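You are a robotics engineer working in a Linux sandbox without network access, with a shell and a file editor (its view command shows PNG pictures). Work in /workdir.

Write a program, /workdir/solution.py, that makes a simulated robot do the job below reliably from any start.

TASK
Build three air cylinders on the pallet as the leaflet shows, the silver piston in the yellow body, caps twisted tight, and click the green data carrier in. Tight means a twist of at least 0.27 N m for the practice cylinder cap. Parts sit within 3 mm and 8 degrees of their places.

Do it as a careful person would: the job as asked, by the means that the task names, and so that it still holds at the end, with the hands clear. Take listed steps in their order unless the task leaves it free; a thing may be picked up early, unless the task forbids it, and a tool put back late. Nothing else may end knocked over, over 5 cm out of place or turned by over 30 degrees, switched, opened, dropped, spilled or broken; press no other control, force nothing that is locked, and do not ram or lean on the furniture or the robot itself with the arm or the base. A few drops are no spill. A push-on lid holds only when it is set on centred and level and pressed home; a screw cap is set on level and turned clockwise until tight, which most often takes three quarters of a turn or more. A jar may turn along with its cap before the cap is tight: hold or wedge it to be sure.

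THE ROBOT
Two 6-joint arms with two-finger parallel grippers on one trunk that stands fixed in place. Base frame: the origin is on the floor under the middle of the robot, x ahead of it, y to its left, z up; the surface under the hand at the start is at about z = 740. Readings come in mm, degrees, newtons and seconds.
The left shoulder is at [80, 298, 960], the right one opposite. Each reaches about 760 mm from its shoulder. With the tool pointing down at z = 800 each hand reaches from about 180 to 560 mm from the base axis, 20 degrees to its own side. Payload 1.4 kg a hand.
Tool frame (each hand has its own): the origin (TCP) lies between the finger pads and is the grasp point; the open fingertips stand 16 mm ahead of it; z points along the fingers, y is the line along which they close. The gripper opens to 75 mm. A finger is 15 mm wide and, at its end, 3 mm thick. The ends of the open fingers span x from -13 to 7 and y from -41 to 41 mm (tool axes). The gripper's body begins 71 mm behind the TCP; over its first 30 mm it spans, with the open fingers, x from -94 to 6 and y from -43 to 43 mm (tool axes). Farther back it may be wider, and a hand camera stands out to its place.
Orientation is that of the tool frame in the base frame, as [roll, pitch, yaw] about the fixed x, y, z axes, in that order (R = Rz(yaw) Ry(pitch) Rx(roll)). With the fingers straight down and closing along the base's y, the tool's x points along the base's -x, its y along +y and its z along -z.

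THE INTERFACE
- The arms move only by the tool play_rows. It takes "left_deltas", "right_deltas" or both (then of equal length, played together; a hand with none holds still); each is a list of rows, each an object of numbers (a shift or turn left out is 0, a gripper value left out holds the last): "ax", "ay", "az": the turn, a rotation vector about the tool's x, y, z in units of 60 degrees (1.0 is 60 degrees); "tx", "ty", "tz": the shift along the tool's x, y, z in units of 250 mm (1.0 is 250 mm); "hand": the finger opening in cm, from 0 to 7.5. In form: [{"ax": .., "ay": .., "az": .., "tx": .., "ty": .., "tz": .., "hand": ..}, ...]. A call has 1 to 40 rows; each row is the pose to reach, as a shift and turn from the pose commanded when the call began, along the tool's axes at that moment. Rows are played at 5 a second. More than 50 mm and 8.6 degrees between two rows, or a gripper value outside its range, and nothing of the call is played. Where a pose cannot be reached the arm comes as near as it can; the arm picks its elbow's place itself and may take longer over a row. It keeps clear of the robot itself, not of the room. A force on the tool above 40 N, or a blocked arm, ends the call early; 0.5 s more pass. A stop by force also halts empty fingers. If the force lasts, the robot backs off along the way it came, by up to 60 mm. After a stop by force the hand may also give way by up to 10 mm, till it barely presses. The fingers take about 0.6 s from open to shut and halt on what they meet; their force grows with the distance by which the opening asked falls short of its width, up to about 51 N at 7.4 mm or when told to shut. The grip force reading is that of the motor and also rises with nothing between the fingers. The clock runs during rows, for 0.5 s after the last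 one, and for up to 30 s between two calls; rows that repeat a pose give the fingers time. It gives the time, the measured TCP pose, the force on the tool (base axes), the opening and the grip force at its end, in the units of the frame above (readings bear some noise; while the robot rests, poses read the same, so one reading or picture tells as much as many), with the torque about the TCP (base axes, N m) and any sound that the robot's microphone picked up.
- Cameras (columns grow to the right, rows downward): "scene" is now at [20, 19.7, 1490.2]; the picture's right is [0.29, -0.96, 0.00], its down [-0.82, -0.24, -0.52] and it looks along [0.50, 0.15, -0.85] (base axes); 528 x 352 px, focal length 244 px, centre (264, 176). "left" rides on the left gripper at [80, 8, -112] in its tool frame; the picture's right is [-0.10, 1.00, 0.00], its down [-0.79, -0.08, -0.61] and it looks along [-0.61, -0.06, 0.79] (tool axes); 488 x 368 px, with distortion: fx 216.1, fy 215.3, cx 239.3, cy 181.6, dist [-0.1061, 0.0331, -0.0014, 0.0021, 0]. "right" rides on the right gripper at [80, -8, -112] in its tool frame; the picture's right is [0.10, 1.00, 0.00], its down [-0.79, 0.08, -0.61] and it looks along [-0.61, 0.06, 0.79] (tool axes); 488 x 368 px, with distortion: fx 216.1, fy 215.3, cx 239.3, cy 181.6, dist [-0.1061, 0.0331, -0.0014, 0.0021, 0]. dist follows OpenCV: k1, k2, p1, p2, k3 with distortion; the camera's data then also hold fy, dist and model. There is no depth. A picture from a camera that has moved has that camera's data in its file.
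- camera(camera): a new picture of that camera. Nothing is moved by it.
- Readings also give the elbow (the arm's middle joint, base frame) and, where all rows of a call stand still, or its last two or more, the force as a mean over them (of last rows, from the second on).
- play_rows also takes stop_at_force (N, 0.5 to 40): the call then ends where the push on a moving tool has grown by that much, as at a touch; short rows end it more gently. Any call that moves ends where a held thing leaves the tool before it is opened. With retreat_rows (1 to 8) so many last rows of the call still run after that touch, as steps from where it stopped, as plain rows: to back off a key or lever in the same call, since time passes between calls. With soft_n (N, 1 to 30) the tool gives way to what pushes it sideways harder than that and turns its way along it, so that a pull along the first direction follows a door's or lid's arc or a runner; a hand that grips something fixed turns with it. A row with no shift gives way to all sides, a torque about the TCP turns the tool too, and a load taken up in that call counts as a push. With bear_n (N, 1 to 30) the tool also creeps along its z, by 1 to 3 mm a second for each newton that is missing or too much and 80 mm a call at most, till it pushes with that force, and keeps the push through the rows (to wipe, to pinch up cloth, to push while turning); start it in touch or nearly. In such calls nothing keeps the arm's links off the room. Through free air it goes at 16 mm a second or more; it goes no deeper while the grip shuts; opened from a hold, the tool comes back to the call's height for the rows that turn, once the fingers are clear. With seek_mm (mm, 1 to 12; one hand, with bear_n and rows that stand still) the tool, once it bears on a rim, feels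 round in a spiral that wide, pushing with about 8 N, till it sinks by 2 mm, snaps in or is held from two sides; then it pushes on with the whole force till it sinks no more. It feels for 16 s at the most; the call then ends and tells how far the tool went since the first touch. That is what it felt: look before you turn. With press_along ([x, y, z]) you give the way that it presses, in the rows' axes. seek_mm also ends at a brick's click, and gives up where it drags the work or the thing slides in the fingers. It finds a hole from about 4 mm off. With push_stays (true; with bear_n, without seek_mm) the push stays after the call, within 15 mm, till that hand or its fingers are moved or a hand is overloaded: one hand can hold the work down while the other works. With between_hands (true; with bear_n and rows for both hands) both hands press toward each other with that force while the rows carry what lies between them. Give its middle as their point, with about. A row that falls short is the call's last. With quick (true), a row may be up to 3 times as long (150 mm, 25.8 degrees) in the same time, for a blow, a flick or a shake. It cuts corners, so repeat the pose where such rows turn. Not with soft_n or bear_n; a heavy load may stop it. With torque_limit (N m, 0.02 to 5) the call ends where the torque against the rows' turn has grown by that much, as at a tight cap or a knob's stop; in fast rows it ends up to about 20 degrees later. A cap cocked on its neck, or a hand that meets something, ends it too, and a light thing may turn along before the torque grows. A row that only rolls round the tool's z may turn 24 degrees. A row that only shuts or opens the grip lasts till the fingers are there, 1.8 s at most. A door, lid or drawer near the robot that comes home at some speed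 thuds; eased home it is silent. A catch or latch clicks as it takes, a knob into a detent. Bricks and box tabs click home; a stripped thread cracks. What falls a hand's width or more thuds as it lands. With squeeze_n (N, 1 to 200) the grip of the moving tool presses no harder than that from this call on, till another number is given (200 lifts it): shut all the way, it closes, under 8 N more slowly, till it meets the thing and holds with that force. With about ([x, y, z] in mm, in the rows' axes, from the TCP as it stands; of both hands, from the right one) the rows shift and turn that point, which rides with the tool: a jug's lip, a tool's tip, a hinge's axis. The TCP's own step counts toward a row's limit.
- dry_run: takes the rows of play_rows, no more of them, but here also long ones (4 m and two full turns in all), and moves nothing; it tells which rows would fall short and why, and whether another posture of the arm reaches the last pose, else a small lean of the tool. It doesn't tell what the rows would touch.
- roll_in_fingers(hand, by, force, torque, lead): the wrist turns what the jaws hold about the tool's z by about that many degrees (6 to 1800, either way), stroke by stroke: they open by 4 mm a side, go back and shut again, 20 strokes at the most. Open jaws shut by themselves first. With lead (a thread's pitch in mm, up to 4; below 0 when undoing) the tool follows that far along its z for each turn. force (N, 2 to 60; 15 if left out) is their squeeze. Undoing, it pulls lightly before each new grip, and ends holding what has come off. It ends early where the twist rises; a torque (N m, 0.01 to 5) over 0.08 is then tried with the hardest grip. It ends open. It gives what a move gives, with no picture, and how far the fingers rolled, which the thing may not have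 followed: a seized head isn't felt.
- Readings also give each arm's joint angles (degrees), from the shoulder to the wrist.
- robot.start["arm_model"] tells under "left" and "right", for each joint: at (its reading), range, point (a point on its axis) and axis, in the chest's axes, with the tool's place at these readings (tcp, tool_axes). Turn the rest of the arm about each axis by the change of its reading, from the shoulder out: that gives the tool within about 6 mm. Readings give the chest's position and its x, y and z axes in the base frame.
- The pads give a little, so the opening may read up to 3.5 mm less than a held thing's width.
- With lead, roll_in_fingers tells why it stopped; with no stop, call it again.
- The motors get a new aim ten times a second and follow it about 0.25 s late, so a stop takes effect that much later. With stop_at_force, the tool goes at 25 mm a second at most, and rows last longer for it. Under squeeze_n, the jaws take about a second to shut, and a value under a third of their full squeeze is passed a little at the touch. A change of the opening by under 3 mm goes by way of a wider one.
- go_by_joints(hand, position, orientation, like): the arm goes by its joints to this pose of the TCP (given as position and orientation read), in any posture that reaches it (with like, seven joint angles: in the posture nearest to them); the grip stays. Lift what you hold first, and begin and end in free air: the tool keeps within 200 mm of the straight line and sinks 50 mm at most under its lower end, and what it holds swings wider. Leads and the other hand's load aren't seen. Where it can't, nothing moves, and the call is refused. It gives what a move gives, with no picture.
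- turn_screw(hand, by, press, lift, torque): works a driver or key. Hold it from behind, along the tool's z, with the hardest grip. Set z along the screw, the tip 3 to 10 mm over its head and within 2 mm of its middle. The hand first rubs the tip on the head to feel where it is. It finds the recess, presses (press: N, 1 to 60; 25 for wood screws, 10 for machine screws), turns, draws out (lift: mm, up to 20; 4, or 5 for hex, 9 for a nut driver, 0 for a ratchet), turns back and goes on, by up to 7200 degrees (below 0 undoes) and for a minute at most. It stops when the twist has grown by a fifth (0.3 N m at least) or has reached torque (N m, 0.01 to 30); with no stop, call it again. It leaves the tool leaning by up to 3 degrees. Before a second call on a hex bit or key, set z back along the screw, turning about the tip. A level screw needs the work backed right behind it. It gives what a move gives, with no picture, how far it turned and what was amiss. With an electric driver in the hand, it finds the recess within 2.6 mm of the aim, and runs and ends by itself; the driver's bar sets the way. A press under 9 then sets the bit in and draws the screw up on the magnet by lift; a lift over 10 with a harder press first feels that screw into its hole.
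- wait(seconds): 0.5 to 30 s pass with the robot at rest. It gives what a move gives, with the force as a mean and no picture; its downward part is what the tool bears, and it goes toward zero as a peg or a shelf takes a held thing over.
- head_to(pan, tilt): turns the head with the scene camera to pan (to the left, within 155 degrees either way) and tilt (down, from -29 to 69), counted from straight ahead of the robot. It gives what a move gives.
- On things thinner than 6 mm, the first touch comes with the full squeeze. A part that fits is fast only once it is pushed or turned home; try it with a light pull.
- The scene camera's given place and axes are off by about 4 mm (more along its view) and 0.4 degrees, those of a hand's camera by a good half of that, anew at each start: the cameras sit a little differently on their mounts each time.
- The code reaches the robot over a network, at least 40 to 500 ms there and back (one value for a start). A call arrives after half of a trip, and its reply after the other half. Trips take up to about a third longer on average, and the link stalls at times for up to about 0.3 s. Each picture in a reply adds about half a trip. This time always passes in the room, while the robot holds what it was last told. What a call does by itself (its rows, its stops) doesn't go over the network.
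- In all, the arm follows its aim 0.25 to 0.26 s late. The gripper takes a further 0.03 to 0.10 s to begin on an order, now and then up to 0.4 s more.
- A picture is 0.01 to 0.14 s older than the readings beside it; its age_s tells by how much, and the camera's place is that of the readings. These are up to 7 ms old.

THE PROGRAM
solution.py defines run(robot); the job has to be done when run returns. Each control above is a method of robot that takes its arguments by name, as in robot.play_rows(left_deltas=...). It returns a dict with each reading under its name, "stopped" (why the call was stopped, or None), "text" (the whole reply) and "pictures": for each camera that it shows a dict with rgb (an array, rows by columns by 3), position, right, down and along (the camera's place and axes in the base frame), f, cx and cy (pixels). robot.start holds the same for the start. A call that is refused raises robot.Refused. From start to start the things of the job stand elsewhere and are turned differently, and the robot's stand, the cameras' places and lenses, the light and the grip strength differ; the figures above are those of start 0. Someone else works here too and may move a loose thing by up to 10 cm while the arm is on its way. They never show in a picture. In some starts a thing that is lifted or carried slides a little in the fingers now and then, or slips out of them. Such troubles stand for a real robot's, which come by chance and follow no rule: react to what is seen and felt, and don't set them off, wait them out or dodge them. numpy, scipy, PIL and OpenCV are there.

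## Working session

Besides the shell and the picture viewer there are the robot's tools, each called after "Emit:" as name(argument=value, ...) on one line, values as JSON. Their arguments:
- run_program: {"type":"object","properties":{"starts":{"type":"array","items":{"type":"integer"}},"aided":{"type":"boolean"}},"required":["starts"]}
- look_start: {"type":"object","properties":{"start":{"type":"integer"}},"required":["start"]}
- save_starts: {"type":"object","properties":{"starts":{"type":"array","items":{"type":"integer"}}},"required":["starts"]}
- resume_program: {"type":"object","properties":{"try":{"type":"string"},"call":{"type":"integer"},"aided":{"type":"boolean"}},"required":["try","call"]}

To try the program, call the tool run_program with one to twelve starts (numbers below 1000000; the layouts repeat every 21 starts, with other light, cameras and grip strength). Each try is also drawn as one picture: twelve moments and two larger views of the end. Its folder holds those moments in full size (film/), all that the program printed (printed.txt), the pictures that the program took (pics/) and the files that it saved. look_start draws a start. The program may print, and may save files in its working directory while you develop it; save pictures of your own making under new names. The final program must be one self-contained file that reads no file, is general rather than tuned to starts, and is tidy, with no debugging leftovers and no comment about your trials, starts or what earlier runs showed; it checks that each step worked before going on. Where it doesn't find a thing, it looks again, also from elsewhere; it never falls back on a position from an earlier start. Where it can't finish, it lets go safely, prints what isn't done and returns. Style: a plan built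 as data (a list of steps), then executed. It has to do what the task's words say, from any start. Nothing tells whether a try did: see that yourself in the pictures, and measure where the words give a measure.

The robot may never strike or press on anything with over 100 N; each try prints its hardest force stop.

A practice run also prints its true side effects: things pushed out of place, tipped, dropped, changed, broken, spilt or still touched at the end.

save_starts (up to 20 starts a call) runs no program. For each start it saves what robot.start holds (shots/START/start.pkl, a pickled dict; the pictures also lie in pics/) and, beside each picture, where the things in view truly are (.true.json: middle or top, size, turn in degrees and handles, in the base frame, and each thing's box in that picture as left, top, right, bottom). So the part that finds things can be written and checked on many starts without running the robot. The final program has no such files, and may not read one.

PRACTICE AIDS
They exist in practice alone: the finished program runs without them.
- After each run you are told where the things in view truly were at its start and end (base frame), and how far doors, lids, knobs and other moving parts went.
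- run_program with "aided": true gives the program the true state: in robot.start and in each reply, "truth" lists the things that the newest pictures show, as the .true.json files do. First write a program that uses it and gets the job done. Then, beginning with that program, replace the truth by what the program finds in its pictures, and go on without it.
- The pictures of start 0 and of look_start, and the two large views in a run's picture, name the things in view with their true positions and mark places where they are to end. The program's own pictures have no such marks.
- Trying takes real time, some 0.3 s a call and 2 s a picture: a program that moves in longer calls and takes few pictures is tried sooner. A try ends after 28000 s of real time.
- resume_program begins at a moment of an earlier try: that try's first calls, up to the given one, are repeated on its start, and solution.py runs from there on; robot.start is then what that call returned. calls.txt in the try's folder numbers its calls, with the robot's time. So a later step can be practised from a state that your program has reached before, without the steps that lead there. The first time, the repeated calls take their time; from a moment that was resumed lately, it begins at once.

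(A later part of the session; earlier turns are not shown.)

```bash
cd /workdir; cat src/c_view.py src/d_things.py
```

```text
# ---------------------------------------------------------------- pictures

GREY = np.ones(3) / 3
EITHER = np.zeros(3)
FIT_DOUBT = np.r_[0.25, 0.25, 0.5, [0.2 * DEG] * 3]
# A finger as x, thickness and z in the tool's axes.
FINGER = np.array([(6, 0, 17), (-6, 0, 17), (6, 3, 17), (-6, 3, 17), (9, 4, -5), (-20, 4, -5), (11, 15, -40),
                   (-45, 15, -40), (12, 0, -66), (-62, 0, -62), (12, 22, -64), (-62, 22, -62)], float)


def camera_pose(picture):
    return np.array(picture["position"], float), rot(turn_of(np.array([picture[k] for k in ("right", "down", "along")]).T))


def sample(image, pixels):
    """The image's values at pixel places of any shape."""
    flat = pixels.reshape(-1, 2).astype(np.float32)
    flat = np.pad(flat, ((0, -len(flat) % 512), (0, 0))).reshape(-1, 512, 2)
    values = cv2.remap(image, flat, None, cv2.INTER_LINEAR, borderMode=cv2.BORDER_REPLICATE)
    return values.reshape((-1,) + image.shape[2:])[:pixels.size // 2].reshape(pixels.shape[:-1] + image.shape[2:])


class View:
    """A picture with its camera, which is the scene's or rides on an arm."""

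    def __init__(self, picture, belief, arm=None):
        self.rgb, self.belief, self.arm = np.asarray(picture["rgb"]), belief, arm
        self.given = camera_pose(picture)
        self.focal = np.array([picture["f"], picture.get("fy", picture["f"])])
        self.centre, self.dist = np.array([picture["cx"], picture["cy"]]), np.array(picture.get("dist", np.zeros(5)))
        self.hidden = np.ones(self.rgb.shape[:2], np.float32)
        self.hidden[3:-3, 3:-3] = 0
        if arm:
            self.hide_gripper()
        image = cv2.GaussianBlur(self.rgb.astype(np.float32), (0, 0), 0.7)
        self.image = image / np.float32(self.table_colour(image))
        self.slopes = {}

    def table_colour(self, image):
        """The commonest pale grey of the picture, which stands for white."""
        pixels = image[self.hidden == 0][::7]
        pixels = pixels[(pixels.min(1) > 0.7 * pixels.max(1)) & (pixels.mean(1) > 45)]
        return np.median(pixels, axis=0) if len(pixels) > 50 else np.full(3, 128.0)

    def hide_gripper(self):
        mask = np.zeros(self.hidden.shape, np.uint8)
        eye, sight, _ = self.pose(self.arm)
        for side in (1, -1):
            pixels = self.pixels((FINGER * [1, side, 1] + [0, side * self.arm.width / 2, 0] - eye) @ sight)
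            cv2.fillConvexPoly(mask, cv2.convexHull(np.int32(pixels.round())), 1)
        cv2.fillConvexPoly(mask, np.int32([(88, 240), (402, 240), (350, 368), (135, 368)]), 1)
        self.hidden = np.maximum(self.hidden, cv2.dilate(mask, np.ones((7, 7), np.uint8)))

    def pose(self, holder=None):
        """The camera's place, axes and their slopes: in the base frame, or in that of its own tool."""
        if self.arm is None:
            error = self.belief["scene"]
            return self.given[0] + error[:3], rot(error[3:]) @ self.given[1], self.belief.slopes({"scene": np.eye(6)})
        error, slopes = self.belief[self.arm.name, "mount"], self.belief.slopes({(self.arm.name, "mount"): np.eye(6)})
        eye, sight = self.arm.mount[0] + error[:3], rot(error[3:]) @ self.arm.mount[1]
        if holder is self.arm:
            return eye, sight, slopes
        place, axes, tool_slopes = self.arm.true_pose(with_slopes=True)
        return place + axes @ eye, axes @ sight, carried(tool_slopes, axes @ eye) + turned(axes, slopes)

    def pixels(self, points):
        """Where points given in the camera's axes fall in the picture."""
        depth = np.maximum(points[..., 2], 1)
        x, y = np.clip(points[..., 0] / depth, -2, 2), np.clip(points[..., 1] / depth, -2, 2)
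        k1, k2, p1, p2, k3 = self.dist.tolist()
        r2 = x * x + y * y
        scale = 1 + r2 * (k1 + r2 * (k2 + r2 * k3))
        return self.centre + self.focal * np.stack([x * scale + 2 * p1 * x * y + p2 * (r2 + 2 * x * x),
                                                    y * scale + p1 * (r2 + 2 * y * y) + 2 * p2 * x * y], -1)

    def project(self, points):
        eye, sight, _ = self.pose()
        return self.pixels((np.asarray(points, float) - eye) @ sight)

    def ray(self, pixel):
        """The direction in which a pixel looks."""
        point = np.r_[(pixel - self.centre) / self.focal, 1]
        for _ in range(8):
            point[:2] += (pixel - self.pixels(point)) / self.focal
        return self.pose()[1] @ unit(point)

    def relative(self, thing):
        """A thing's place and axes in the camera's axes, and their slopes."""
        own = thing.holder is not None and thing.holder is self.arm
        eye, sight, camera_slopes = self.pose(thing.holder if own else None)
        place, axes, slopes = thing.local_pose() if own else thing.pose(with_slopes=True)
        return (place - eye) @ sight, sight.T @ axes, turned(sight.T, slopes - carried(camera_slopes, place - eye))

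    def gradient(self, blur):
        if blur not in self.slopes:
            image = cv2.GaussianBlur(self.image, (0, 0), blur)
            self.slopes[blur] = [cv2.Sobel(image, -1, *order) * (blur + 0.7) / 8 for order in ((1, 0), (0, 1))]
        return self.slopes[blur]


@dataclass
class Edges:
    """Points on a thing's edges, in its own axes. The picture's value along colour rises toward side."""
    points: np.ndarray
    tangents: np.ndarray
    sides: np.ndarray
    colours: np.ndarray

    @staticmethod
    def join(parts):
        return Edges(*(np.vstack([getattr(part, key) for part in parts]) for key in Edges.__annotations__))

    def __getitem__(self, which):
        return Edges(*(getattr(self, key)[which] for key in Edges.__annotations__))

    def in_picture(self, view, place, axes):
        """The points' pixels, and the edges' directions and normals there."""
        pixels, ahead, aside = (view.pixels((self.points + 0.3 * way) @ axes.T + place)
                                for way in (0, self.tangents, self.sides))
        along = unit(ahead - pixels)
        normals = along[:, ::-1] * [-1, 1]
        return pixels, along, normals * np.where(((aside - pixels) * normals).sum(1) < 0, -1, 1)[:, None]


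def ring(centre, radius, count, outward, colour):
    angles = np.arange(count) * 2 * np.pi / count
    out = np.c_[np.cos(angles), np.sin(angles), 0 * angles]
    return Edges(centre + radius * out, np.cross(UP, out), outward * out, np.tile(colour, (count, 1)))


def stroke(a, b, count, side, colour):
    a, b = np.array(a, float), np.array(b, float)
    return Edges(a + (b - a) * ((np.arange(count) + 0.5) / count)[:, None],
                 *(np.tile(v, (count, 1)) for v in (unit(b - a), unit(side), colour)))


def strength(change, colours):
    """How strongly a change of colour speaks for an edge of the expected kind."""
    return np.where(colours.any(-1), (change * colours).sum(-1), norm(change) / np.sqrt(3))


def find_edges(view, edges, place, axes, reach):
    """For each point the nearest clear edge across it: its pixel, the normal and a weight."""
    pixels, along, normals = edges.in_picture(view, place, axes)
    steps = np.arange(-reach - 1, reach + 1.01, 0.5)
    grid = (pixels[:, None, None] + steps[:, None, None] * normals[:, None, None]
            + np.array([-1, 0, 1])[:, None] * along[:, None, None])
    values = sample(view.image, grid).mean(2)
    rise, steps = strength(values[:, 2:] - values[:, :-2], edges.colours[:, None]), steps[2:-2]
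    before, here, after = rise[:, :-2], rise[:, 1:-1], rise[:, 2:]
    merit = (here >= before) * (here > after) * np.sqrt(np.maximum(here, 0)) * np.exp(-0.8 * (steps / reach) ** 2)
    best = np.arange(len(pixels)), merit.argmax(1)
    offset = steps[best[1]] + 0.25 * (before - after)[best] / np.minimum((before - 2 * here + after)[best], -1e-6)
    found = pixels + normals * np.where(merit[best] > 0, offset, 0)[:, None]
    return found, normals, np.clip((here[best] - 0.005) / 0.025, 0, 1) * (merit[best] > 0)


def scatter(view, edges, place, axes, spread, count):
    """A few promising twists of a thing, picked from many that its spread allows."""
    edges = edges[::max(1, len(edges.points) // 60)]
    pixels, along, normals = (v.astype(np.float32) for v in edges.in_picture(view, place, axes))
    values, vectors = np.linalg.eigh(spread)
    root, arms = vectors * np.sqrt(np.maximum(values, 0)), edges.points @ axes.T
    _, sizes, ways = np.linalg.svd(pixel_slopes(view, arms, place).reshape(-1, 6) @ root / np.sqrt(len(pixels)), False)
    if sizes[0] < 0.8:
        return [np.zeros(6)]
    random, colours = np.random.default_rng(0), edges.colours.astype(np.float32)

    def best_of(draws, blur, count):
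        twists = draws @ ways @ root.T
        spots = view.pixels(np.float32(arms @ rot(twists[:, 3:]).transpose(0, 2, 1) + place + twists[:, None, :3]))
        dx, dy = (sample(image, spots) for image in view.gradient(blur))
        across = strength(dx * normals[:, :1] + dy * normals[:, 1:], colours)
        lengthwise = norm(dx * along[:, :1] + dy * along[:, 1:]) / np.sqrt(3)
        merit = ((across - lengthwise) / (abs(across) + lengthwise + 0.02) * (1 - sample(view.hidden, spots))).mean(1)
        merit -= 0.002 * (draws ** 2).sum(1)
        picks = []
        for _ in range(count):
            picks.append(draws[merit.argmax()])
            merit[norm((draws - picks[-1]) * sizes) < 3.5] = -9
        return np.array(picks)

    number = int(np.clip(np.prod(np.maximum(sizes * 3.5, 1)), 150, 6000))
    picks = best_of(np.r_[[np.zeros(6)], random.uniform(-3.5, 3.5, (number, 6)) * np.clip(sizes / 1.5, 0, 1) ** 2],
                    1.8 if number > 1500 else 1.0, 3 * count)
    nearby = picks[:, None] + random.normal(size=(min(number // 8, 120), 6)) * np.minimum(1.5 / (sizes + 1e-9), 1)
    return best_of(np.r_[picks, nearby.reshape(-1, 6)], 1.0, count) @ ways @ root.T


def pixel_slopes(view, arms, place):
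    """How the pixels of points (arms from place, in the camera's axes) move with a twist about place."""
    base = view.pixels(arms + place)
    by_shift = np.stack([view.pixels(arms + place + 0.01 * step) - base for step in np.eye(3)], -1) / 0.01
    return np.concatenate([by_shift, np.cross(arms[:, None], by_shift)], -1)


@dataclass
class Match:
    """A thing fitted to a picture: the twist from where it was believed, and how good the fit is."""
    twist: np.ndarray
    information: np.ndarray
    pull: np.ndarray
    quality: float
    count: int
    surprise: float

    @property
    def evidence(self):
        return self.quality * np.sqrt(self.count) * (1 - 0.003 * self.surprise)


def refine(view, edges, place, axes, spread, twist, reaches=(4, 3, 2, 2)):
    """Fits the edges to the picture, starting from a twist and held by the spread."""
    prior = np.linalg.inv(spread + np.diag([1e-4] * 3 + [1e-9] * 3))
    for reach in reaches:
        now = place + twist[:3], rot(twist[3:]) @ axes
        found, normals, weights = find_edges(view, edges, *now, reach)
        seen = sample(view.hidden, found) < 0.1
        arms = edges.points @ now[1].T
        slopes = np.einsum("ni,nij->nj", normals, pixel_slopes(view, arms, now[0]))
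        target = ((found - view.pixels(arms + now[0])) * normals).sum(1) + slopes @ twist
        for _ in range(4):
            miss = target - slopes @ twist
            trust = seen * weights / (1 + (miss / (0.3 * reach)) ** 2) / (0.5 + seen.sum() / 200)
            information, pull = slopes.T @ (slopes * trust[:, None]), slopes.T @ (trust * target)
            twist = np.linalg.solve(information + prior, pull)
    agreement = weights * np.exp(-0.5 * ((target - slopes @ twist) / 0.8) ** 2)
    return Match(twist, information, pull, agreement[seen].sum() / (seen.sum() + 3), seen.sum(), twist @ prior @ twist)


# ---------------------------------------------------------------- the things

@dataclass
class Plate:
    """A flat carrier with round pockets (x, y, radius) and pegs (x, y); its origin lies on the table."""
    half: tuple
    top: float
    pockets: list
    lip: float
    colour: np.ndarray = field(default_factory=lambda: EITHER)
    base: tuple = None
    label: tuple = None
    pegs: tuple = ()

    def edges(self, eye):
        parts = [ring(np.array([x, y, self.lip]), r, int(10 + 1.1 * r), 1, GREY) for x, y, r in self.pockets]
        for out in np.array([(1.0, 0, 0), (-1, 0, 0), (0, 1, 0), (0, -1, 0)]):
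            def side(half, height, toward, colour):
                middle, run = out * (*half, 0) + height * UP, np.cross(UP, out) * (half[0] - 11, half[1] - 11, 0)
                return stroke(middle - run, middle + run, int(norm(run) / 4), toward, colour)
            facing = eye @ out > abs(out[:2]) @ self.half + 15
            parts.append(side(self.half, self.top, -out, GREY if facing else self.colour))
            if facing and self.base:
                parts += [side(self.base, 4.2, -UP, GREY)]
        if self.label:
            x0, x1, y0, y1 = self.label
            corners = np.array([(x0, y0, self.top), (x1, y0, self.top), (x1, y1, self.top), (x0, y1, self.top)])
            for a, b in zip(corners, np.roll(corners, -1, 0)):
                gap = 1.5 * unit(b - a)
                parts.append(stroke(a + gap, b - gap, int(norm(b - a) / 4) + 1, np.cross(UP, b - a), GREY))
        return Edges.join(parts)

    def gap(self, points):
        """About how far points lie outside the shape."""
        z = points[..., 2]
        gaps = [np.maximum((abs(points[..., :2]) - self.half).max(-1), z - self.top)]
        return np.min(gaps + [np.maximum(norm(points[..., :2] - peg) - PEG_RADIUS, z - PEG_TOP) for peg in self.pegs], axis=0)

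    @property
    def hull(self):
        return np.array([np.r_[np.multiply(half, (x, y)), z] for x in (-1, 1) for y in (-1, 1)
                         for half, z in ((self.base or self.half, 0), (self.half, self.top))])


@dataclass
class Leaflet:
    """A folded card that stands on its foot line and leans back toward its y axis."""
    half: float = 210.0
    back: float = 134.0
    depth: float = 195.0
    top: float = 265.0
    lip: float = 0.0

    def edges(self, eye):
        corners = np.array([(-self.half, 0, 0), (self.half, 0, 0), (self.half, self.back, self.top), (-self.half, self.back, self.top)])
        return Edges.join([stroke(a, b, 50, corners.mean(0) - (a + b) / 2, GREY)
                           for a, b in zip(corners, np.roll(corners, -1, 0))])

    def gap(self, points):
        x, y, z = np.moveaxis(points, -1, 0)
        face = (z * self.back - y * self.top) / np.hypot(self.back, self.top)
        return np.max([abs(x) - self.half, face, y - self.depth, z - self.top], axis=0)

    @property
    def hull(self):
        return np.array([(x, y, z) for x in (-self.half, self.half) for y, z in ((0, 0), (self.depth, 0), (self.back, self.top))])


@dataclass
class Round:
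    """A part about its z axis. It fills tubes (inner radius, outer radius, foot, top); it shows the outlines of
    drums (radius, foot, top, colour) and marks (radius, height, outward, colour). The fingers take it where it
    is width across, with their tips at the height hold."""
    tubes: list
    drums: list
    marks: list
    width: float
    hold: float

    def edges(self, eye):
        parts = [ring(z * UP, r, int(12 + 1.3 * r), outward, colour) for r, z, outward, colour in self.marks]
        toward = unit(eye * [1, 1, 0])
        for r, foot, top, colour in self.drums:
            for z, sign in ((top, -1), (foot, 1))[:1 if foot is None else 2]:
                rim = ring(z * UP, r, int(14 + 1.5 * r), -1, colour)
                parts.append(rim[(eye[2] - z) * sign * ((rim.points - eye) * rim.sides).sum(1) > 0])
            foot = top / 2 if foot is None else foot
            near = r / max(norm(eye[:2]), r + 1)
            if top - foot > 6 and norm(eye[:2]) > 0.3 * abs(eye[2] - top) + r:
                for sign in (1, -1):
                    out = toward * near + sign * np.cross(UP, toward) * np.sqrt(1 - near ** 2)
                    parts.append(stroke(r * out + (foot + 1) * UP, r * out + (top - 1) * UP, int((top - foot) / 3), -out, colour))
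        edges = Edges.join(parts)
        rays = edges.points[:, None] + unit(eye - edges.points)[:, None] * np.arange(2.0, 60, 1.5)[:, None]
        return edges[(self.gap(rays) > -0.6).all(1)]

    def gap(self, points):
        r, z = norm(points[..., :2]), points[..., 2]
        return np.min([np.max([(inner or -99) - r, r - outer, foot - z, z - top], axis=0)
                       for inner, outer, foot, top in self.tubes], axis=0)

    @property
    def radius(self):
        return max(tube[1] for tube in self.tubes)

    @property
    def slim(self):
        return self.radius < 12

    @property
    def top(self):
        return max(tube[3] for tube in self.tubes)

    @property
    def hull(self):
        return np.vstack([ring(z * UP, outer, 12, 1, GREY).points for _, outer, *heights in self.tubes for z in heights])


class Fingers:
    """The outline of a hand's fingers, which shows how its camera sits."""

    def __init__(self, arm):
        self.holder, self.shape = arm, self

    def local_pose(self):
        return np.zeros(3), np.eye(3), np.zeros((6, len(self.holder.belief.mean)))

    def edges(self, eye):
        lines = [((-7.4, 0, 13), (-41.1, 0, -37), 14, (-1, 0, 0.6)), ((7, 2.7, 12), (8, 3.7, 2), 4, (0, 1, 0)),
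                 ((9, 4.2, -10), (10, 13.05, -36), 10, (0, 1, 0)), ((10, 16, -42), (11, 20.7, -58), 8, (0, 1, 0)),
                 ((4.5, 0.5, 17.6), (4.5, 2.5, 17.6), 2, (0.3, 0, 1))]
        gap = np.array([0, self.holder.width / 2, 0])
        return Edges.join([stroke((a + gap) * flip, (b + gap) * flip, count, side * flip, GREY)
                           for a, b, count, side in lines for flip in np.array([(1, 1, 1), (1, -1, 1)])])


class Thing:
    """A thing and its believed pose: in the base frame, or in that of the tool that holds it."""

    def __init__(self, belief, name):
        self.belief, self.name = belief, name
        self.holder, self.seat, self.axes, self.known = None, None, np.eye(3), False
        self.sightings, self.shine, self.coils, self.handled = 0.0, 0.0, 0.0, False
        belief.put(self, np.zeros(6), np.zeros(6))

    @property
    def shape(self):
        return SHAPES[self.name]

    def put(self, place, axes, sigma):
        self.axes, self.known = axes, True
        self.belief.put(self, np.r_[place, 0, 0, 0], sigma)

    def local_pose(self):
        values = self.belief[self]
        return values[:3].copy(), rot(values[3:]) @ self.axes, self.belief.slopes({self: np.eye(6)})

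    def pose(self, with_slopes=False):
        if self.holder is None and not with_slopes:
            values = self.belief[self]
            return values[:3].copy(), rot(values[3:]) @ self.axes
        place, axes, slopes = self.local_pose()
        if self.holder:
            origin, frame, tool_slopes = self.holder.true_pose(with_slopes=True)
            slopes = turned(frame, slopes) + carried(tool_slopes, frame @ place)
            place, axes = origin + frame @ place, frame @ axes
        return (place, axes, slopes) if with_slopes else (place, axes)

    def hand_to(self, holder):
        """From now on the thing rides with this arm's tool, or stays in the room if that is None."""
        place, axes, slopes = self.pose(with_slopes=True)
        if holder:
            origin, frame, tool_slopes = holder.true_pose(with_slopes=True)
            slopes = turned(frame.T, slopes - carried(tool_slopes, place - origin))
            place, axes = (place - origin) @ frame, frame.T @ axes
        if self.holder:
            self.holder.held = None
        if holder:
            holder.held, self.seat, self.handled = self, None, True
        self.holder, self.axes = holder, axes
        self.belief.derive(self, np.r_[place, 0, 0, 0], slopes)

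    @property
    def sure(self):
        return self.handled or self.sightings > 1.2 or not isinstance(self.shape, Round)

    def middle(self):
        place, axes = self.pose()
        return place + axes[:, 2] * self.shape.top / 2

    def gap(self, points):
        place, axes = self.pose()
        return self.shape.gap((points - place) @ axes)


def body(colour, bore):
    return Round([(20, 24, 0, 30), (bore, 14.3, 0, 27), (0, 24, 0, 4)], [(23.8, 0.9, 29.65, colour)],
                 [(20.35, 29.65, 1, GREY), (14.3, 26.35, -1, GREY), (bore + 0.1, 26.2, 1, GREY)], 47, 14)


def piston(colour, radius, foot, marks):
    return Round([(0, radius, 0, 4), (0, 4.5, 4, 27)], [(radius, foot, 4.3, colour), (4.4, None, 26.5, colour)], marks, 8.3, 15)


def cylinder(colour):
    """A body with its cap on."""
    return Round([(0, 24, 0, 35)], [(23.8, 0.9, 29.65, colour), (23.55, 30.8, 34.5, BLUE)], [(5.5, 34.7, 1, EITHER)], 47, 20)


RED, YELLOW, BLUE, GREEN, BLACK = np.array([(1, -0.5, -0.5), (0.5, 0.5, -1), (-0.7, -0.2, 0.9), (-0.6, 1, -0.4), (-1, 0, 0)])
PEG_RADIUS, PEG_TOP = 14.0, 26.0
SHAPES = {
    "leaflet": Leaflet(),
    "pallet": Plate((105.3, 55.25), 28.1, [(x, 14, 25.07) for x in (-74.1, 0, 74.1)] + [(0, -38, 6.44)], 27.1,
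                    base=(108.55, 59.05), label=(27.05, 73.3, -46.8, -33.05)),
    "piston board": Plate((100.1, 80.1), 14, [(x, y, r) for x in (-76, 0, 76) for y, r in ((-50, 12.6), (0, 11.3))]
                          + [(0, 50, 6.7)], 13.5, GREY),
    "shell board": Plate((110, 80.1), 14, [(x, -42.2, 25.5) for x in (-76, 0, 76)], 13.35, pegs=[(x, 42) for x in (-76, 0, 76)]),
    "red body": body(RED, 12), "yellow body": body(YELLOW, 11), "white body": body(EITHER, 12),
    "red cylinder": cylinder(RED), "yellow cylinder": cylinder(YELLOW), "white cylinder": cylinder(EITHER),
    "black piston": piston(BLACK, 11, 0.3, []), "silver piston": piston(EITHER, 9.9, 4.3, [(2.35, 27.5, 1, GREY)]),
    "spring": Round([(0, 10, 0, 20)], [(9.6, 0.1, 20.1, EITHER)], [], 19, 11),
    "cap": Round([(5.5, 24, 8, 12), (15, 19.5, 0, 8)], [(23.55, 7.8, 11.5, BLUE)], [(5.5, 11.7, 1, EITHER)], 47, 5),
    "carrier": Round([(0, 9.5, 5.5, 20), (0, 6, 0, 5.5)], [(9.5, 5, 18.9, GREEN - 0.6 * GREY)],
                     [(6.3, 19.8, -1, GREY), (4.4, 19.8, 1, GREY)], 19, 12),
}


def visible_edges(view, thing, place, axes, others):
    """The thing's edges that nothing hides from the camera."""
    edges = thing.shape.edges(-place @ axes)
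    if isinstance(thing, Fingers):
        return edges
    eye, sight, _ = view.pose()
    points = (edges.points @ axes.T + place) @ sight.T + eye
    rays = points[:, None] + unit(eye - points)[:, None] * np.r_[3:30:3.0, 30:130:6.0][:, None]
    clear = np.ones(len(points), bool)
    for other in others:
        if other is not thing and other.known and other.sure:
            clear &= (other.gap(rays) > (1.5 if isinstance(other.shape, Round) else 0.0)).all(1)
    return edges[clear]


def match(view, thing, others=()):
    """The best fit of a thing to the picture near where it is believed; None if too little shows."""
    place, axes, slopes = view.relative(thing)
    if place[2] < 20:
        return None
    spread = view.belief.spread(slopes)
    edges = visible_edges(view, thing, place, axes, others)
    if len(edges.points) < 12:
        return None
    fits = [refine(view, edges, place, axes, spread, twist) for twist in scatter(view, edges, place, axes, spread, 4)]
    best = max(fits, key=lambda fit: fit.evidence)
    edges = visible_edges(view, thing, place + best.twist[:3], rot(best.twist[3:]) @ axes, others)
    if len(edges.points) < 12:
        return None
    best = refine(view, edges, place, axes, spread, best.twist, (2.5, 2))
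    return best if best.count >= 12 else None


def adopt(view, thing, fit):
    """Takes a fit into the belief."""
    belief, (place, axes, slopes) = view.belief, view.relative(thing)
    before, soften = belief.mean.copy(), np.linalg.inv(np.eye(6) + fit.information * FIT_DOUBT ** 2)
    information, pull = soften @ fit.information, soften @ fit.pull
    for _ in range(3 if norm(fit.twist[3:]) > DEG else 1):
        now, turn, slopes = view.relative(thing)
        linear = np.r_[now - place, turn_of(turn @ axes.T)] - slopes @ (belief.mean - before)
        blend = belief.cov @ slopes.T @ np.linalg.inv(np.eye(6) + information @ belief.spread(slopes))
        belief.mean = before + blend @ (pull - information @ linear)
    belief.cov -= blend @ information @ slopes @ belief.cov
    belief.cov = (belief.cov + belief.cov.T) / 2
```

```bash
cd /workdir; cat src/e_find.py
```

```text
# ---------------------------------------------------------------- finding things

AREA = (201, 780), (-520, 740)
# Hue, its spread and the least saturation of the coloured parts.
HUES = {"red body": (0, 20, 0.42), "yellow body": (47, 22, 0.42), "carrier": (135, 40, 0.27), "cap": (213, 25, 0.42)}
LYING = [np.array([np.cos(yaw), np.sin(yaw), 0]) for yaw in np.arange(0, 360, 15) * DEG]


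def outline(view, thing, points=None):
    """A mask of the pixels that a thing, or a convex set of its points, covers."""
    place, axes, _ = view.relative(thing)
    points = (thing.shape.hull if points is None else points) @ axes.T + place
    points = (points[:, None] + (points - points[:, None]) * np.linspace(0, 0.5, 6)[:, None, None, None]).reshape(-1, 3)
    points = points[(points[:, 2] > 10) & (norm(points[:, :2]) < 2 * points[:, 2])]
    mask = np.zeros(view.hidden.shape, np.uint8)
    if len(points):
        cv2.fillConvexPoly(mask, cv2.convexHull(np.int32(view.pixels(points) * 16)), 1, shift=4)
    return mask


def widened(mask, pixels):
    return cv2.dilate(mask, cv2.getStructuringElement(cv2.MORPH_ELLIPSE, (2 * pixels + 1,) * 2))


def from_above(view, height, step, covered):
    """A grid of places on a level plane over the table, their pixels, and which of them show."""
    grid = np.stack(np.meshgrid(*(np.arange(*span, step) for span in AREA), [TABLE + height], indexing="ij"), -1)[:, :, 0]
    pixels = view.project(grid)
    return grid, pixels, sample(view.hidden + covered, pixels) < 0.1


def likely_poses(view, shape, covered, count=6, step=3.0):
    """Places and axes at which the level edges of a big thing agree best with the picture."""
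    grid, pixels, shows = from_above(view, shape.lip, step, covered)
    image = cv2.GaussianBlur(sample(view.image, pixels), (0, 0), 0.8)
    slope = (np.gradient(image, axis=0) + 1j * np.gradient(image, axis=1)) * shows[..., None]
    fields = slope.mean(2) / (abs(slope.mean(2)) + 0.01), (slope ** 2).mean(2) / ((abs(slope) ** 2).mean(2) + 1e-4)
    size = 256, 512
    spectra = [np.fft.fft2(cv2.GaussianBlur(f.real, (0, 0), 0.7) + 1j * cv2.GaussianBlur(f.imag, (0, 0), 0.7), size)
               for f in fields]
    edges = shape.edges(1e4 * UP)
    edges = edges[abs(edges.points[:, 2] - shape.lip) < 3]
    signed, peaks = edges.colours.any(1), []
    for yaw in np.arange(0, 360, 3) * DEG:
        points, normals = ((v[:, 0] + 1j * v[:, 1]) * np.exp(1j * yaw) for v in (edges.points, edges.sides))
        total = 0
        for spectrum, weights in zip(spectra, (normals * signed, normals ** 2 * ~signed)):
            pattern = np.zeros(size, complex)
            np.add.at(pattern, (np.rint(points.real / step).astype(int), np.rint(points.imag / step).astype(int)), weights)
            total = total + spectrum * np.fft.fft2(pattern).conj()
        merit = np.fft.ifft2(total).real[:grid.shape[0], :grid.shape[1]]
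        peaks.append((merit.max(), grid.reshape(-1, 3)[merit.argmax()] - shape.lip * UP, yaw))
    poses = []
    for _, place, yaw in sorted(peaks, key=lambda peak: -peak[0]):
        if all(norm(place - other) > 15 or abs(wrap(yaw - turn)) > 10 * DEG for other, turn in poses):
            poses.append((place, yaw))
    return [(place, rot(UP * yaw)) for place, yaw in poses[:count]]


def facing_caps(view, shape, place, axes):
    """A board's axes or their reverse, whichever has more caps on the pegs; caps look like pockets from above."""
    def caps_on(frame):
        flanges = np.array([np.r_[peg, PEG_TOP + 8] for peg in getattr(shape, "pegs", ())]).reshape(-1, 3) + [0, 13, 0]
        return len(flanges) and (sample(view.image, view.project(flanges @ frame.T + place)) @ BLUE > 0.3).sum()
    return max(axes, axes @ rot(UP * np.pi), key=caps_on)


class Spotter:
    """Looks for parts in those pixels of a picture that nothing else accounts for."""
    STEP = 1.5

    def __init__(self, view, covered, busy):
        self.grid, self.pixels, self.shows = from_above(view, 12, self.STEP, covered)
        self.shows &= norm(self.grid - view.pose()[0]) < 430
        self.hue, self.saturation, self.value = np.moveaxis(cv2.cvtColor(view.image, cv2.COLOR_RGB2HSV), -1, 0)
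        light = np.log(view.image.mean(2) + 0.03)
        self.detail = sample(cv2.GaussianBlur(abs(light - cv2.GaussianBlur(light, (0, 0), 2)), (0, 0), 1), self.pixels)
        self.plain = self.shows & ~self.under(busy)
        self.grey = ~self.under(widened(np.uint8((self.saturation > 0.45) & (self.value > 0.2) | (view.hidden > 0)), 4))
        self.pale = self.grey & ~self.under(widened(np.uint8(light < -1.1), 4))
        light, weight = sample(light, self.pixels), np.float32(self.plain)
        around = cv2.GaussianBlur(light * weight, (0, 0), 25) / (cv2.GaussianBlur(weight, (0, 0), 25) + 1e-4)
        self.light = light - (cv2.medianBlur(np.uint8(np.clip(np.where(self.plain, light, around) * 150 + 160, 0, 255)), 41) - 160.0) / 150

    def under(self, mask):
        return sample(mask, self.pixels) > 0

    def account_for(self, mask):
        free = ~self.under(mask)
        self.shows, self.plain, self.grey = self.shows & free, self.plain & free, self.grey & free

    def mean(self, values, radius, where):
        disc = cv2.getStructuringElement(cv2.MORPH_ELLIPSE, (2 * int(radius / self.STEP) + 1,) * 2).astype(np.float32)
        total, count = (cv2.filter2D(np.float32(v), -1, disc / disc.sum()) for v in (values * where, where))
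        return total / (count + 0.15) * (count > 0.5)

    def merit(self, name):
        """A map that passes 1 where such a part may be."""
        if name in HUES:
            middle, spread, least = HUES[name]
            coloured = (abs((self.hue - middle + 180) % 360 - 180) < spread) & (self.saturation > least) & (self.value > 0.2)
            return self.mean(self.under(np.uint8(coloured)), SHAPES[name].radius, self.shows) / 0.35
        if name == "black piston":
            return self.mean(np.maximum(-self.light, 0), 11, self.plain) / 0.55
        if name == "white body":
            return self.mean(np.minimum(self.detail, 0.07) * self.grey, 24, self.shows) / 0.031
        detail, where = np.minimum(self.detail, 0.09), self.plain & self.pale
        return (self.mean(detail, 11, where) - 0.5 * self.mean(detail, 24, where)) / 0.023

    def spots(self, name):
        """The pixels at which such a part may be, with their merits and how shiny they are."""
        merit, where = cv2.GaussianBlur(self.merit(name), (0, 0), 1.5), self.plain & self.pale
        shine = self.mean(self.light, 11, where) / self.mean(self.detail, 11, where).clip(0.01) + 2.4
        while merit.max() > 1:
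            at = np.unravel_index(merit.argmax(), merit.shape)
            if self.shows[at]:
                yield self.pixels[at], merit[at], shine[at]
            merit[norm(self.grid - self.grid[at]) < 2 * SHAPES[name].radius + 8] = 0


def in_bore(view, host, name):
    """Whether the colours in a body's bore are those of a piston's rod, or of a spring beside the rod."""
    def colour(points):
        return sample(view.image, view.pixels(np.array(points) @ axes.T + place)).mean(0)

    place, axes, _ = view.relative(host)
    near = 4.5 * unit(-place @ axes * [1, 1, 0])
    rod, beside = (colour([near + z * UP + y * np.cross(UP, unit(near)) for z in (25, 26.5, 28) for y in across])
                   / colour(ring(26.5 * UP, 13, 24, 1, GREY).points).max() for across in ((-2, 0, 2), (-8, 8)))
    if name == "spring":
        return beside[2] > (0.44 if host.name == "white body" else 0.15)
    return rod[0] < 0.17 if name == "black piston" else rod[2] > 0.1


def coil_merits(view, middle):
    """How well the wires in the picture agree with a spring that stands, or lies in each of the ways LYING."""
    light = np.log(view.image.mean(2) + 0.03)
    down, right = np.gradient(light - cv2.GaussianBlur(light, (0, 0), 2.5))
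    size = np.hypot(right, down) + 1e-6
    grain = cv2.GaussianBlur(np.stack([(right ** 2 - down ** 2) / size, 2 * right * down / size, size], -1), (0, 0), 1.2)
    eye, sight, _ = view.pose()
    coils = Edges.join([ring(z * UP, 9.2, 20, 1, EITHER) for z in np.linspace(-9, 9, 7)])
    shifts = np.mgrid[-4:5:2, -4:5:2].reshape(2, -1, 1).transpose(1, 2, 0) * view.focal / norm(middle - eye)
    merits = []
    for axis in [UP] + LYING:
        pixels, _, normals = coils.in_picture(view, (middle - eye) @ sight, sight.T @ turn_between(UP, axis))
        values, (x, y) = sample(grain, pixels + shifts), normals.T
        merits.append(((values[..., 0] * (x * x - y * y) + values[..., 1] * 2 * x * y) / (values[..., 2] + 0.02)).mean(1).max())
    return np.array(merits)
```

```bash
cd /workdir; cat src/f_world.py
```

```text
# ---------------------------------------------------------------- what is where

GREY_PARTS = "spring", "silver piston"
KIT = {"red body": 1, "yellow body": 1, "carrier": 1, "cap": 3, "black piston": 2, "white body": 1, "spring": 3, "silver piston": 1}


class World:
    """The robot's arms and all that it has seen."""

    def __init__(self, robot):
        self.robot, self.belief = robot, Belief()
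        self.belief.put("scene", np.zeros(6), np.r_[4, 4, 4, [0.4 * DEG] * 3])
        self.arms = [Arm(robot, self.belief, name) for name in ("left", "right")]
        self.arms[0].partner, self.arms[1].partner = self.arms[::-1]
        self.fixtures = [Thing(self.belief, name) for name in ("leaflet", "pallet", "piston board", "shell board")]
        self.pallet, self.parts, self.left, self.letdowns = self.fixtures[1], [], dict(KIT), []
        for arm in self.arms:
            view, fingers = View(robot.start["pictures"][arm.name], self.belief, arm), Fingers(arm)
            view.hidden[:] = 0
            fit = match(view, fingers)
            if fit and fit.quality > 0.4:
                adopt(view, fingers, fit)

    @property
    def things(self):
        return [thing for thing in self.fixtures + self.parts if thing.known]

    def loose(self, *names):
        """The parts of some kinds that are neither held nor in their places, the surest first."""
        parts = [part for part in self.parts if part.known and not part.holder and part.seat is None]
        parts = [part for part in parts if part.name in names or not names]
        return sorted(parts, key=lambda part: (self.failures(part), not part.handled, -part.sightings))

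    def failures(self, part):
        """How often it has failed to take such a part from where this one is."""
        return sum(name == part.name and norm(place - part.middle()) < 20 for name, place in self.letdowns)

    def use_up(self, name):
        self.left[name] -= 1
        for part in self.loose(name) if self.left[name] == 0 else ():
            part.name, part.known = "spring", name == "silver piston"

    def cover(self, view, things, margin):
        return sum((widened(outline(view, thing), margin) for thing in things), np.zeros(view.hidden.shape, np.uint8))

    # -- things that are known

    def track(self, view, thing, quality=0.42):
        """Fits a thing where it is believed to be, and tells whether it is there."""
        fit = match(view, thing, self.things)
        there = bool(fit and fit.quality > quality and fit.surprise < 25)
        if there:
            adopt(view, thing, fit)
        return there

    def in_view(self, view, thing):
        """Whether most of a thing would show in a picture."""
        place, axes, _ = view.relative(thing)
        return len(visible_edges(view, thing, place, axes, self.things).points) > 0.6 * len(thing.shape.edges(-place @ axes).points)

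    def track_held(self, view, part):
        """Follows a part that may have slid in the fingers, most likely downward. One coil of a spring looks like the next."""
        firm = match(view, part, self.things)
        if part.name != "spring" and (firm is None or firm.quality < 0.6 or firm.surprise > 12):
            before, down = self.belief.cov.copy(), np.r_[part.holder.true_pose()[1][2], 0, 0, 0]
            self.belief.loosen(part, np.diag([2, 0.2, 2, 0, 4 * DEG, 0]) ** 2 + 16 * np.outer(down, down))
            slid = match(view, part, self.things)
            if slid and slid.quality > 0.65 and slid.surprise < 12 and (not firm or firm.surprise > 12 or slid.evidence > 1.4 * firm.evidence):
                adopt(view, part, slid)
                return
            self.belief.cov = before
        if firm and firm.quality > 0.55 and firm.surprise < 12:
            adopt(view, part, firm)

    def track_plates(self, view):
        for plate in self.fixtures[1:]:
            if plate.known and (view.arm is None or norm(view.relative(plate)[0]) < 520):
                fit = match(view, plate, self.things)
                if fit and fit.count > 40 and fit.quality > 0.5 + 10 / fit.count and fit.surprise < 30:
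                    adopt(view, plate, fit)
                elif fit and fit.count > 70 and view.arm and view.arm.partner.parked:
                    self.find_fixture(view, plate)

    def look(self, arm, at_load=True):
        """A new picture from a hand's camera, which first shows where the hand and its load are."""
        view = View(arm.picture(), self.belief, arm)
        if arm.held and at_load:
            self.track_held(view, arm.held)
        self.track_plates(view)
        return view

    # -- things that are not

    def find_fixture(self, view, thing):
        """Searches the whole picture for a big thing; it stays as it was unless the find is clear."""
        others = [other for other in self.things if other is not thing and (other.seat is None or thing is not self.pallet)]
        trial, fits, doubt = self.spare(thing.name), [], 4 if isinstance(thing.shape, Plate) else 16
        for place, axes in likely_poses(view, thing.shape, self.cover(view, others, 2)):
            axes = facing_caps(view, thing.shape, place, axes)
            trial.put(place, axes, [doubt, doubt, 0, 0, 0, 2 * DEG])
            fit = match(view, trial, others)
            if fit and fit.count > 90:
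                fits.append((fit.quality * fit.count ** 0.25, place, axes, fit))
        trial.known = False
        fits.sort(key=lambda entry: -entry[0])
        if fits and fits[0][3].quality > 0.55:
            merit, place, axes, fit = fits[0]
            if not any(entry[0] > 0.92 * merit and entry[2][:, 0] @ axes[:, 0] < 0.5 for entry in fits):
                if thing.known and view.arm:
                    view.arm.doubt(0.02)
                thing.put(place, axes, [40, 40, 0.05, 0, 0, 20 * DEG])
                adopt(view, thing, fit)
                for part in self.parts:
                    if part.known and part.seat is not None and not part.holder and thing is self.pallet:
                        part.put(*self.on_pallet(part.seat), [1.5, 1.5, 0.3, 0, 0, 0])

    def on_pallet(self, seat):
        place, axes = self.pallet.pose()
        return place + axes @ seat, axes

    def spare(self, name):
        """A fresh thing, in the room of a forgotten one if there is any."""
        part = next((part for part in self.parts if not part.known), None)
        if part is None:
            self.parts.append(Thing(self.belief, name))
            return self.parts[-1]
        part.__init__(self.belief, name)
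        return part

    def support(self, place, name):
        """The height on which a part rests at a place, and the doubt about it."""
        for plate in self.fixtures[1:]:
            origin, axes = plate.pose()
            spot = ((place - origin) @ axes)[:2]
            if plate.known and (abs(spot) < plate.shape.half).all():
                if name == "cap" and any(norm(spot - peg) < 20 for peg in plate.shape.pegs):
                    return TABLE + PEG_TOP - 4, 0.5
                if any(norm(spot - pocket[:2]) < pocket[2] - SHAPES[name].radius + 10 for pocket in plate.shape.pockets):
                    return TABLE + plate.shape.top - 3.5, 2.0
                return TABLE + plate.shape.top, 0.5
        return TABLE, 0.05

    def rest(self, part, view, pixel, axis):
        """Puts a part where a pixel of its middle shows it, resting with its axis in a given direction."""
        eye, ray = view.pose()[0], view.ray(pixel)
        axes = turn_between(UP, axis) if axis[2] > -0.9 else np.diag([1.0, -1, -1])
        middle = axis * part.shape.top / 2
        height = middle[2] - (part.shape.hull @ axes[2]).min()

        def place_on(level):
            return eye + ray * (level + height - eye[2]) / ray[2]
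        for guess in (22, 11, 0) if part.name == "cap" else (0, 11, 22):
            level, doubt = self.support(place_on(TABLE + guess), part.name)
            if abs(level - TABLE - guess) < 7:
                break
        part.put(place_on(level) - middle, axes, [4, 4, doubt, 0, 0, 8 * DEG * norm(axis[:2])])

    def settle(self, part, view, pixel, things):
        """Finds out where and how a part rests that shows at a pixel; tells how well it fits."""
        def tried(axis):
            self.rest(part, view, pixel, axis)
            fit = match(view, part, others)
            if fit is None:
                return 0, pixel, axis
            place, axes, _ = view.relative(part)
            middle = place + fit.twist[:3] + rot(fit.twist[3:]) @ axes[:, 2] * part.shape.top / 2
            return fit.quality * (1 - 0.004 * fit.surprise), view.pixels(middle) if fit.quality > 0.45 else pixel, axis

        others = [thing for thing in things if thing.sightings > 2 or thing.handled or thing in self.fixtures]
        best = tried(([UP] + LYING)[np.argmax(part.coils)] if part.name == "spring" else UP)
        if best[0] < 0.55 and part.name != "spring" and norm(view.relative(part)[0]) < 240:
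            droop = UP * (-0.26 if "piston" in part.name else 0)
            other = max((tried(unit(axis + droop)) for axis in LYING[::2]), key=lambda entry: entry[0])
            best = other if other[0] > best[0] + 0.15 else best
        self.rest(part, view, *best[1:])
        return best[0]

    def busy(self, view):
        """The pixels in which the plates have edges of their own."""
        mask = np.zeros(view.hidden.shape, np.uint8)
        for plate in self.fixtures[1:]:
            if plate.known:
                shape = plate.shape
                face = np.array([(x * (shape.half[0] - 16), y * (shape.half[1] - 16), shape.top) for x in (-1, 1) for y in (-1, 1)])
                mask |= widened(outline(view, plate), 3) & ~outline(view, plate, face)
                marks = [ring(np.array([x, y, shape.top]), r + 3, 16, 1, GREY).points for x, y, r in shape.pockets]
                marks += [np.vstack([ring(np.r_[peg, z], PEG_RADIUS + 5, 12, 1, GREY).points for z in (shape.top, PEG_TOP)])
                          for peg in shape.pegs]
                if shape.label:
                    marks.append(np.array([(x, y, shape.top) for x in shape.label[:2] for y in shape.label[2:]]))
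                for points in marks:
                    mask |= widened(outline(view, plate, points), 3)
        return mask

    def sight(self, view, name, pixel, merit, shine, unseen):
        """Takes in that a part may show at a pixel. Returns the part, new or one of the unseen, if it fits."""
        trial = self.spare(name)
        self.rest(trial, view, pixel, UP)
        weight = (250 / norm(trial.middle() - view.pose()[0])) ** 2
        kin = [part for part in unseen if part.name in (GREY_PARTS if name == "spring" else (name,))
               and norm(part.middle() - trial.middle()) < 10 + 0.8 * part.shape.radius]
        part = kin[0] if kin else trial
        if name == "spring":
            trial.shine = part.shine + weight * np.clip(shine, -1.5, 1.5)
            trial.coils = part.coils + weight * coil_merits(view, trial.middle())
            trial.name = GREY_PARTS[int(trial.shine > 0 and self.left["silver piston"] > 0)]
        quality = self.settle(trial, view, pixel, [thing for thing in self.things if thing is not part])
        trial.known = False
        if quality < (0.35 if name in HUES else 0.45 if name == "spring" else 0.55):
            return None
        part.name, part.shine, part.coils = trial.name, trial.shine, trial.coils
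        part.sightings += 1.5 * weight * min(merit, 2) * quality ** 2 * (1 if name == "spring" or stands(trial.axes) else 0.4)
        part.put(*trial.pose(), self.belief.spread(trial.local_pose()[2]))
        return part

    def observe(self, view):
        """Brings what is known of the loose things in line with a picture; returns the parts seen in it."""
        for thing in self.fixtures[1 if view.arm else 0:]:
            if not thing.known:
                self.find_fixture(view, thing)
        if view.arm is None:
            return []
        taken = [thing for thing in self.things if thing.holder or thing.seat is not None or thing.name == "leaflet"]
        spotter, unseen, seen = Spotter(view, self.cover(view, taken, 5), self.busy(view)), self.loose(), []
        for name in (name for name, count in self.left.items() if count and name != "silver piston"):
            for spot in spotter.spots(name):
                part = self.sight(view, name, *spot, unseen)
                if part:
                    seen.append(part)
                    unseen = [other for other in unseen if other is not part]
                    spotter.account_for(widened(outline(view, part), 5))
        blind = view.hidden + self.cover(view, taken + seen, 0)
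        for part in unseen:
            mask, weight = outline(view, part), (250 / norm(part.middle() - view.pose()[0])) ** 2
            twins = [other for other in seen if norm(part.middle() - other.middle()) < 0.8 * (part.shape.radius + other.shape.radius)]
            if any(other.name == part.name or other.sightings > part.sightings for other in twins):
                part.known = False
            elif mask.any() and weight > 0.4:
                self.belief.loosen(part, [1, 1, 0, 0, 0, 0])
                if part.sure and self.track(view, part, 0.6):
                    seen.append(part)
                elif blind[mask > 0].mean() < 0.1:
                    part.sightings = min(part.sightings, 2.5) - 1.2 * weight
                    part.known = part.sightings > 0
        return seen

    def start_afresh(self):
        """Forgets the loose things and much of what was learnt about the arms."""
        for thing in self.loose() + self.fixtures:
            thing.known = False
        for arm in self.arms:
            arm.doubt(0.3)
```

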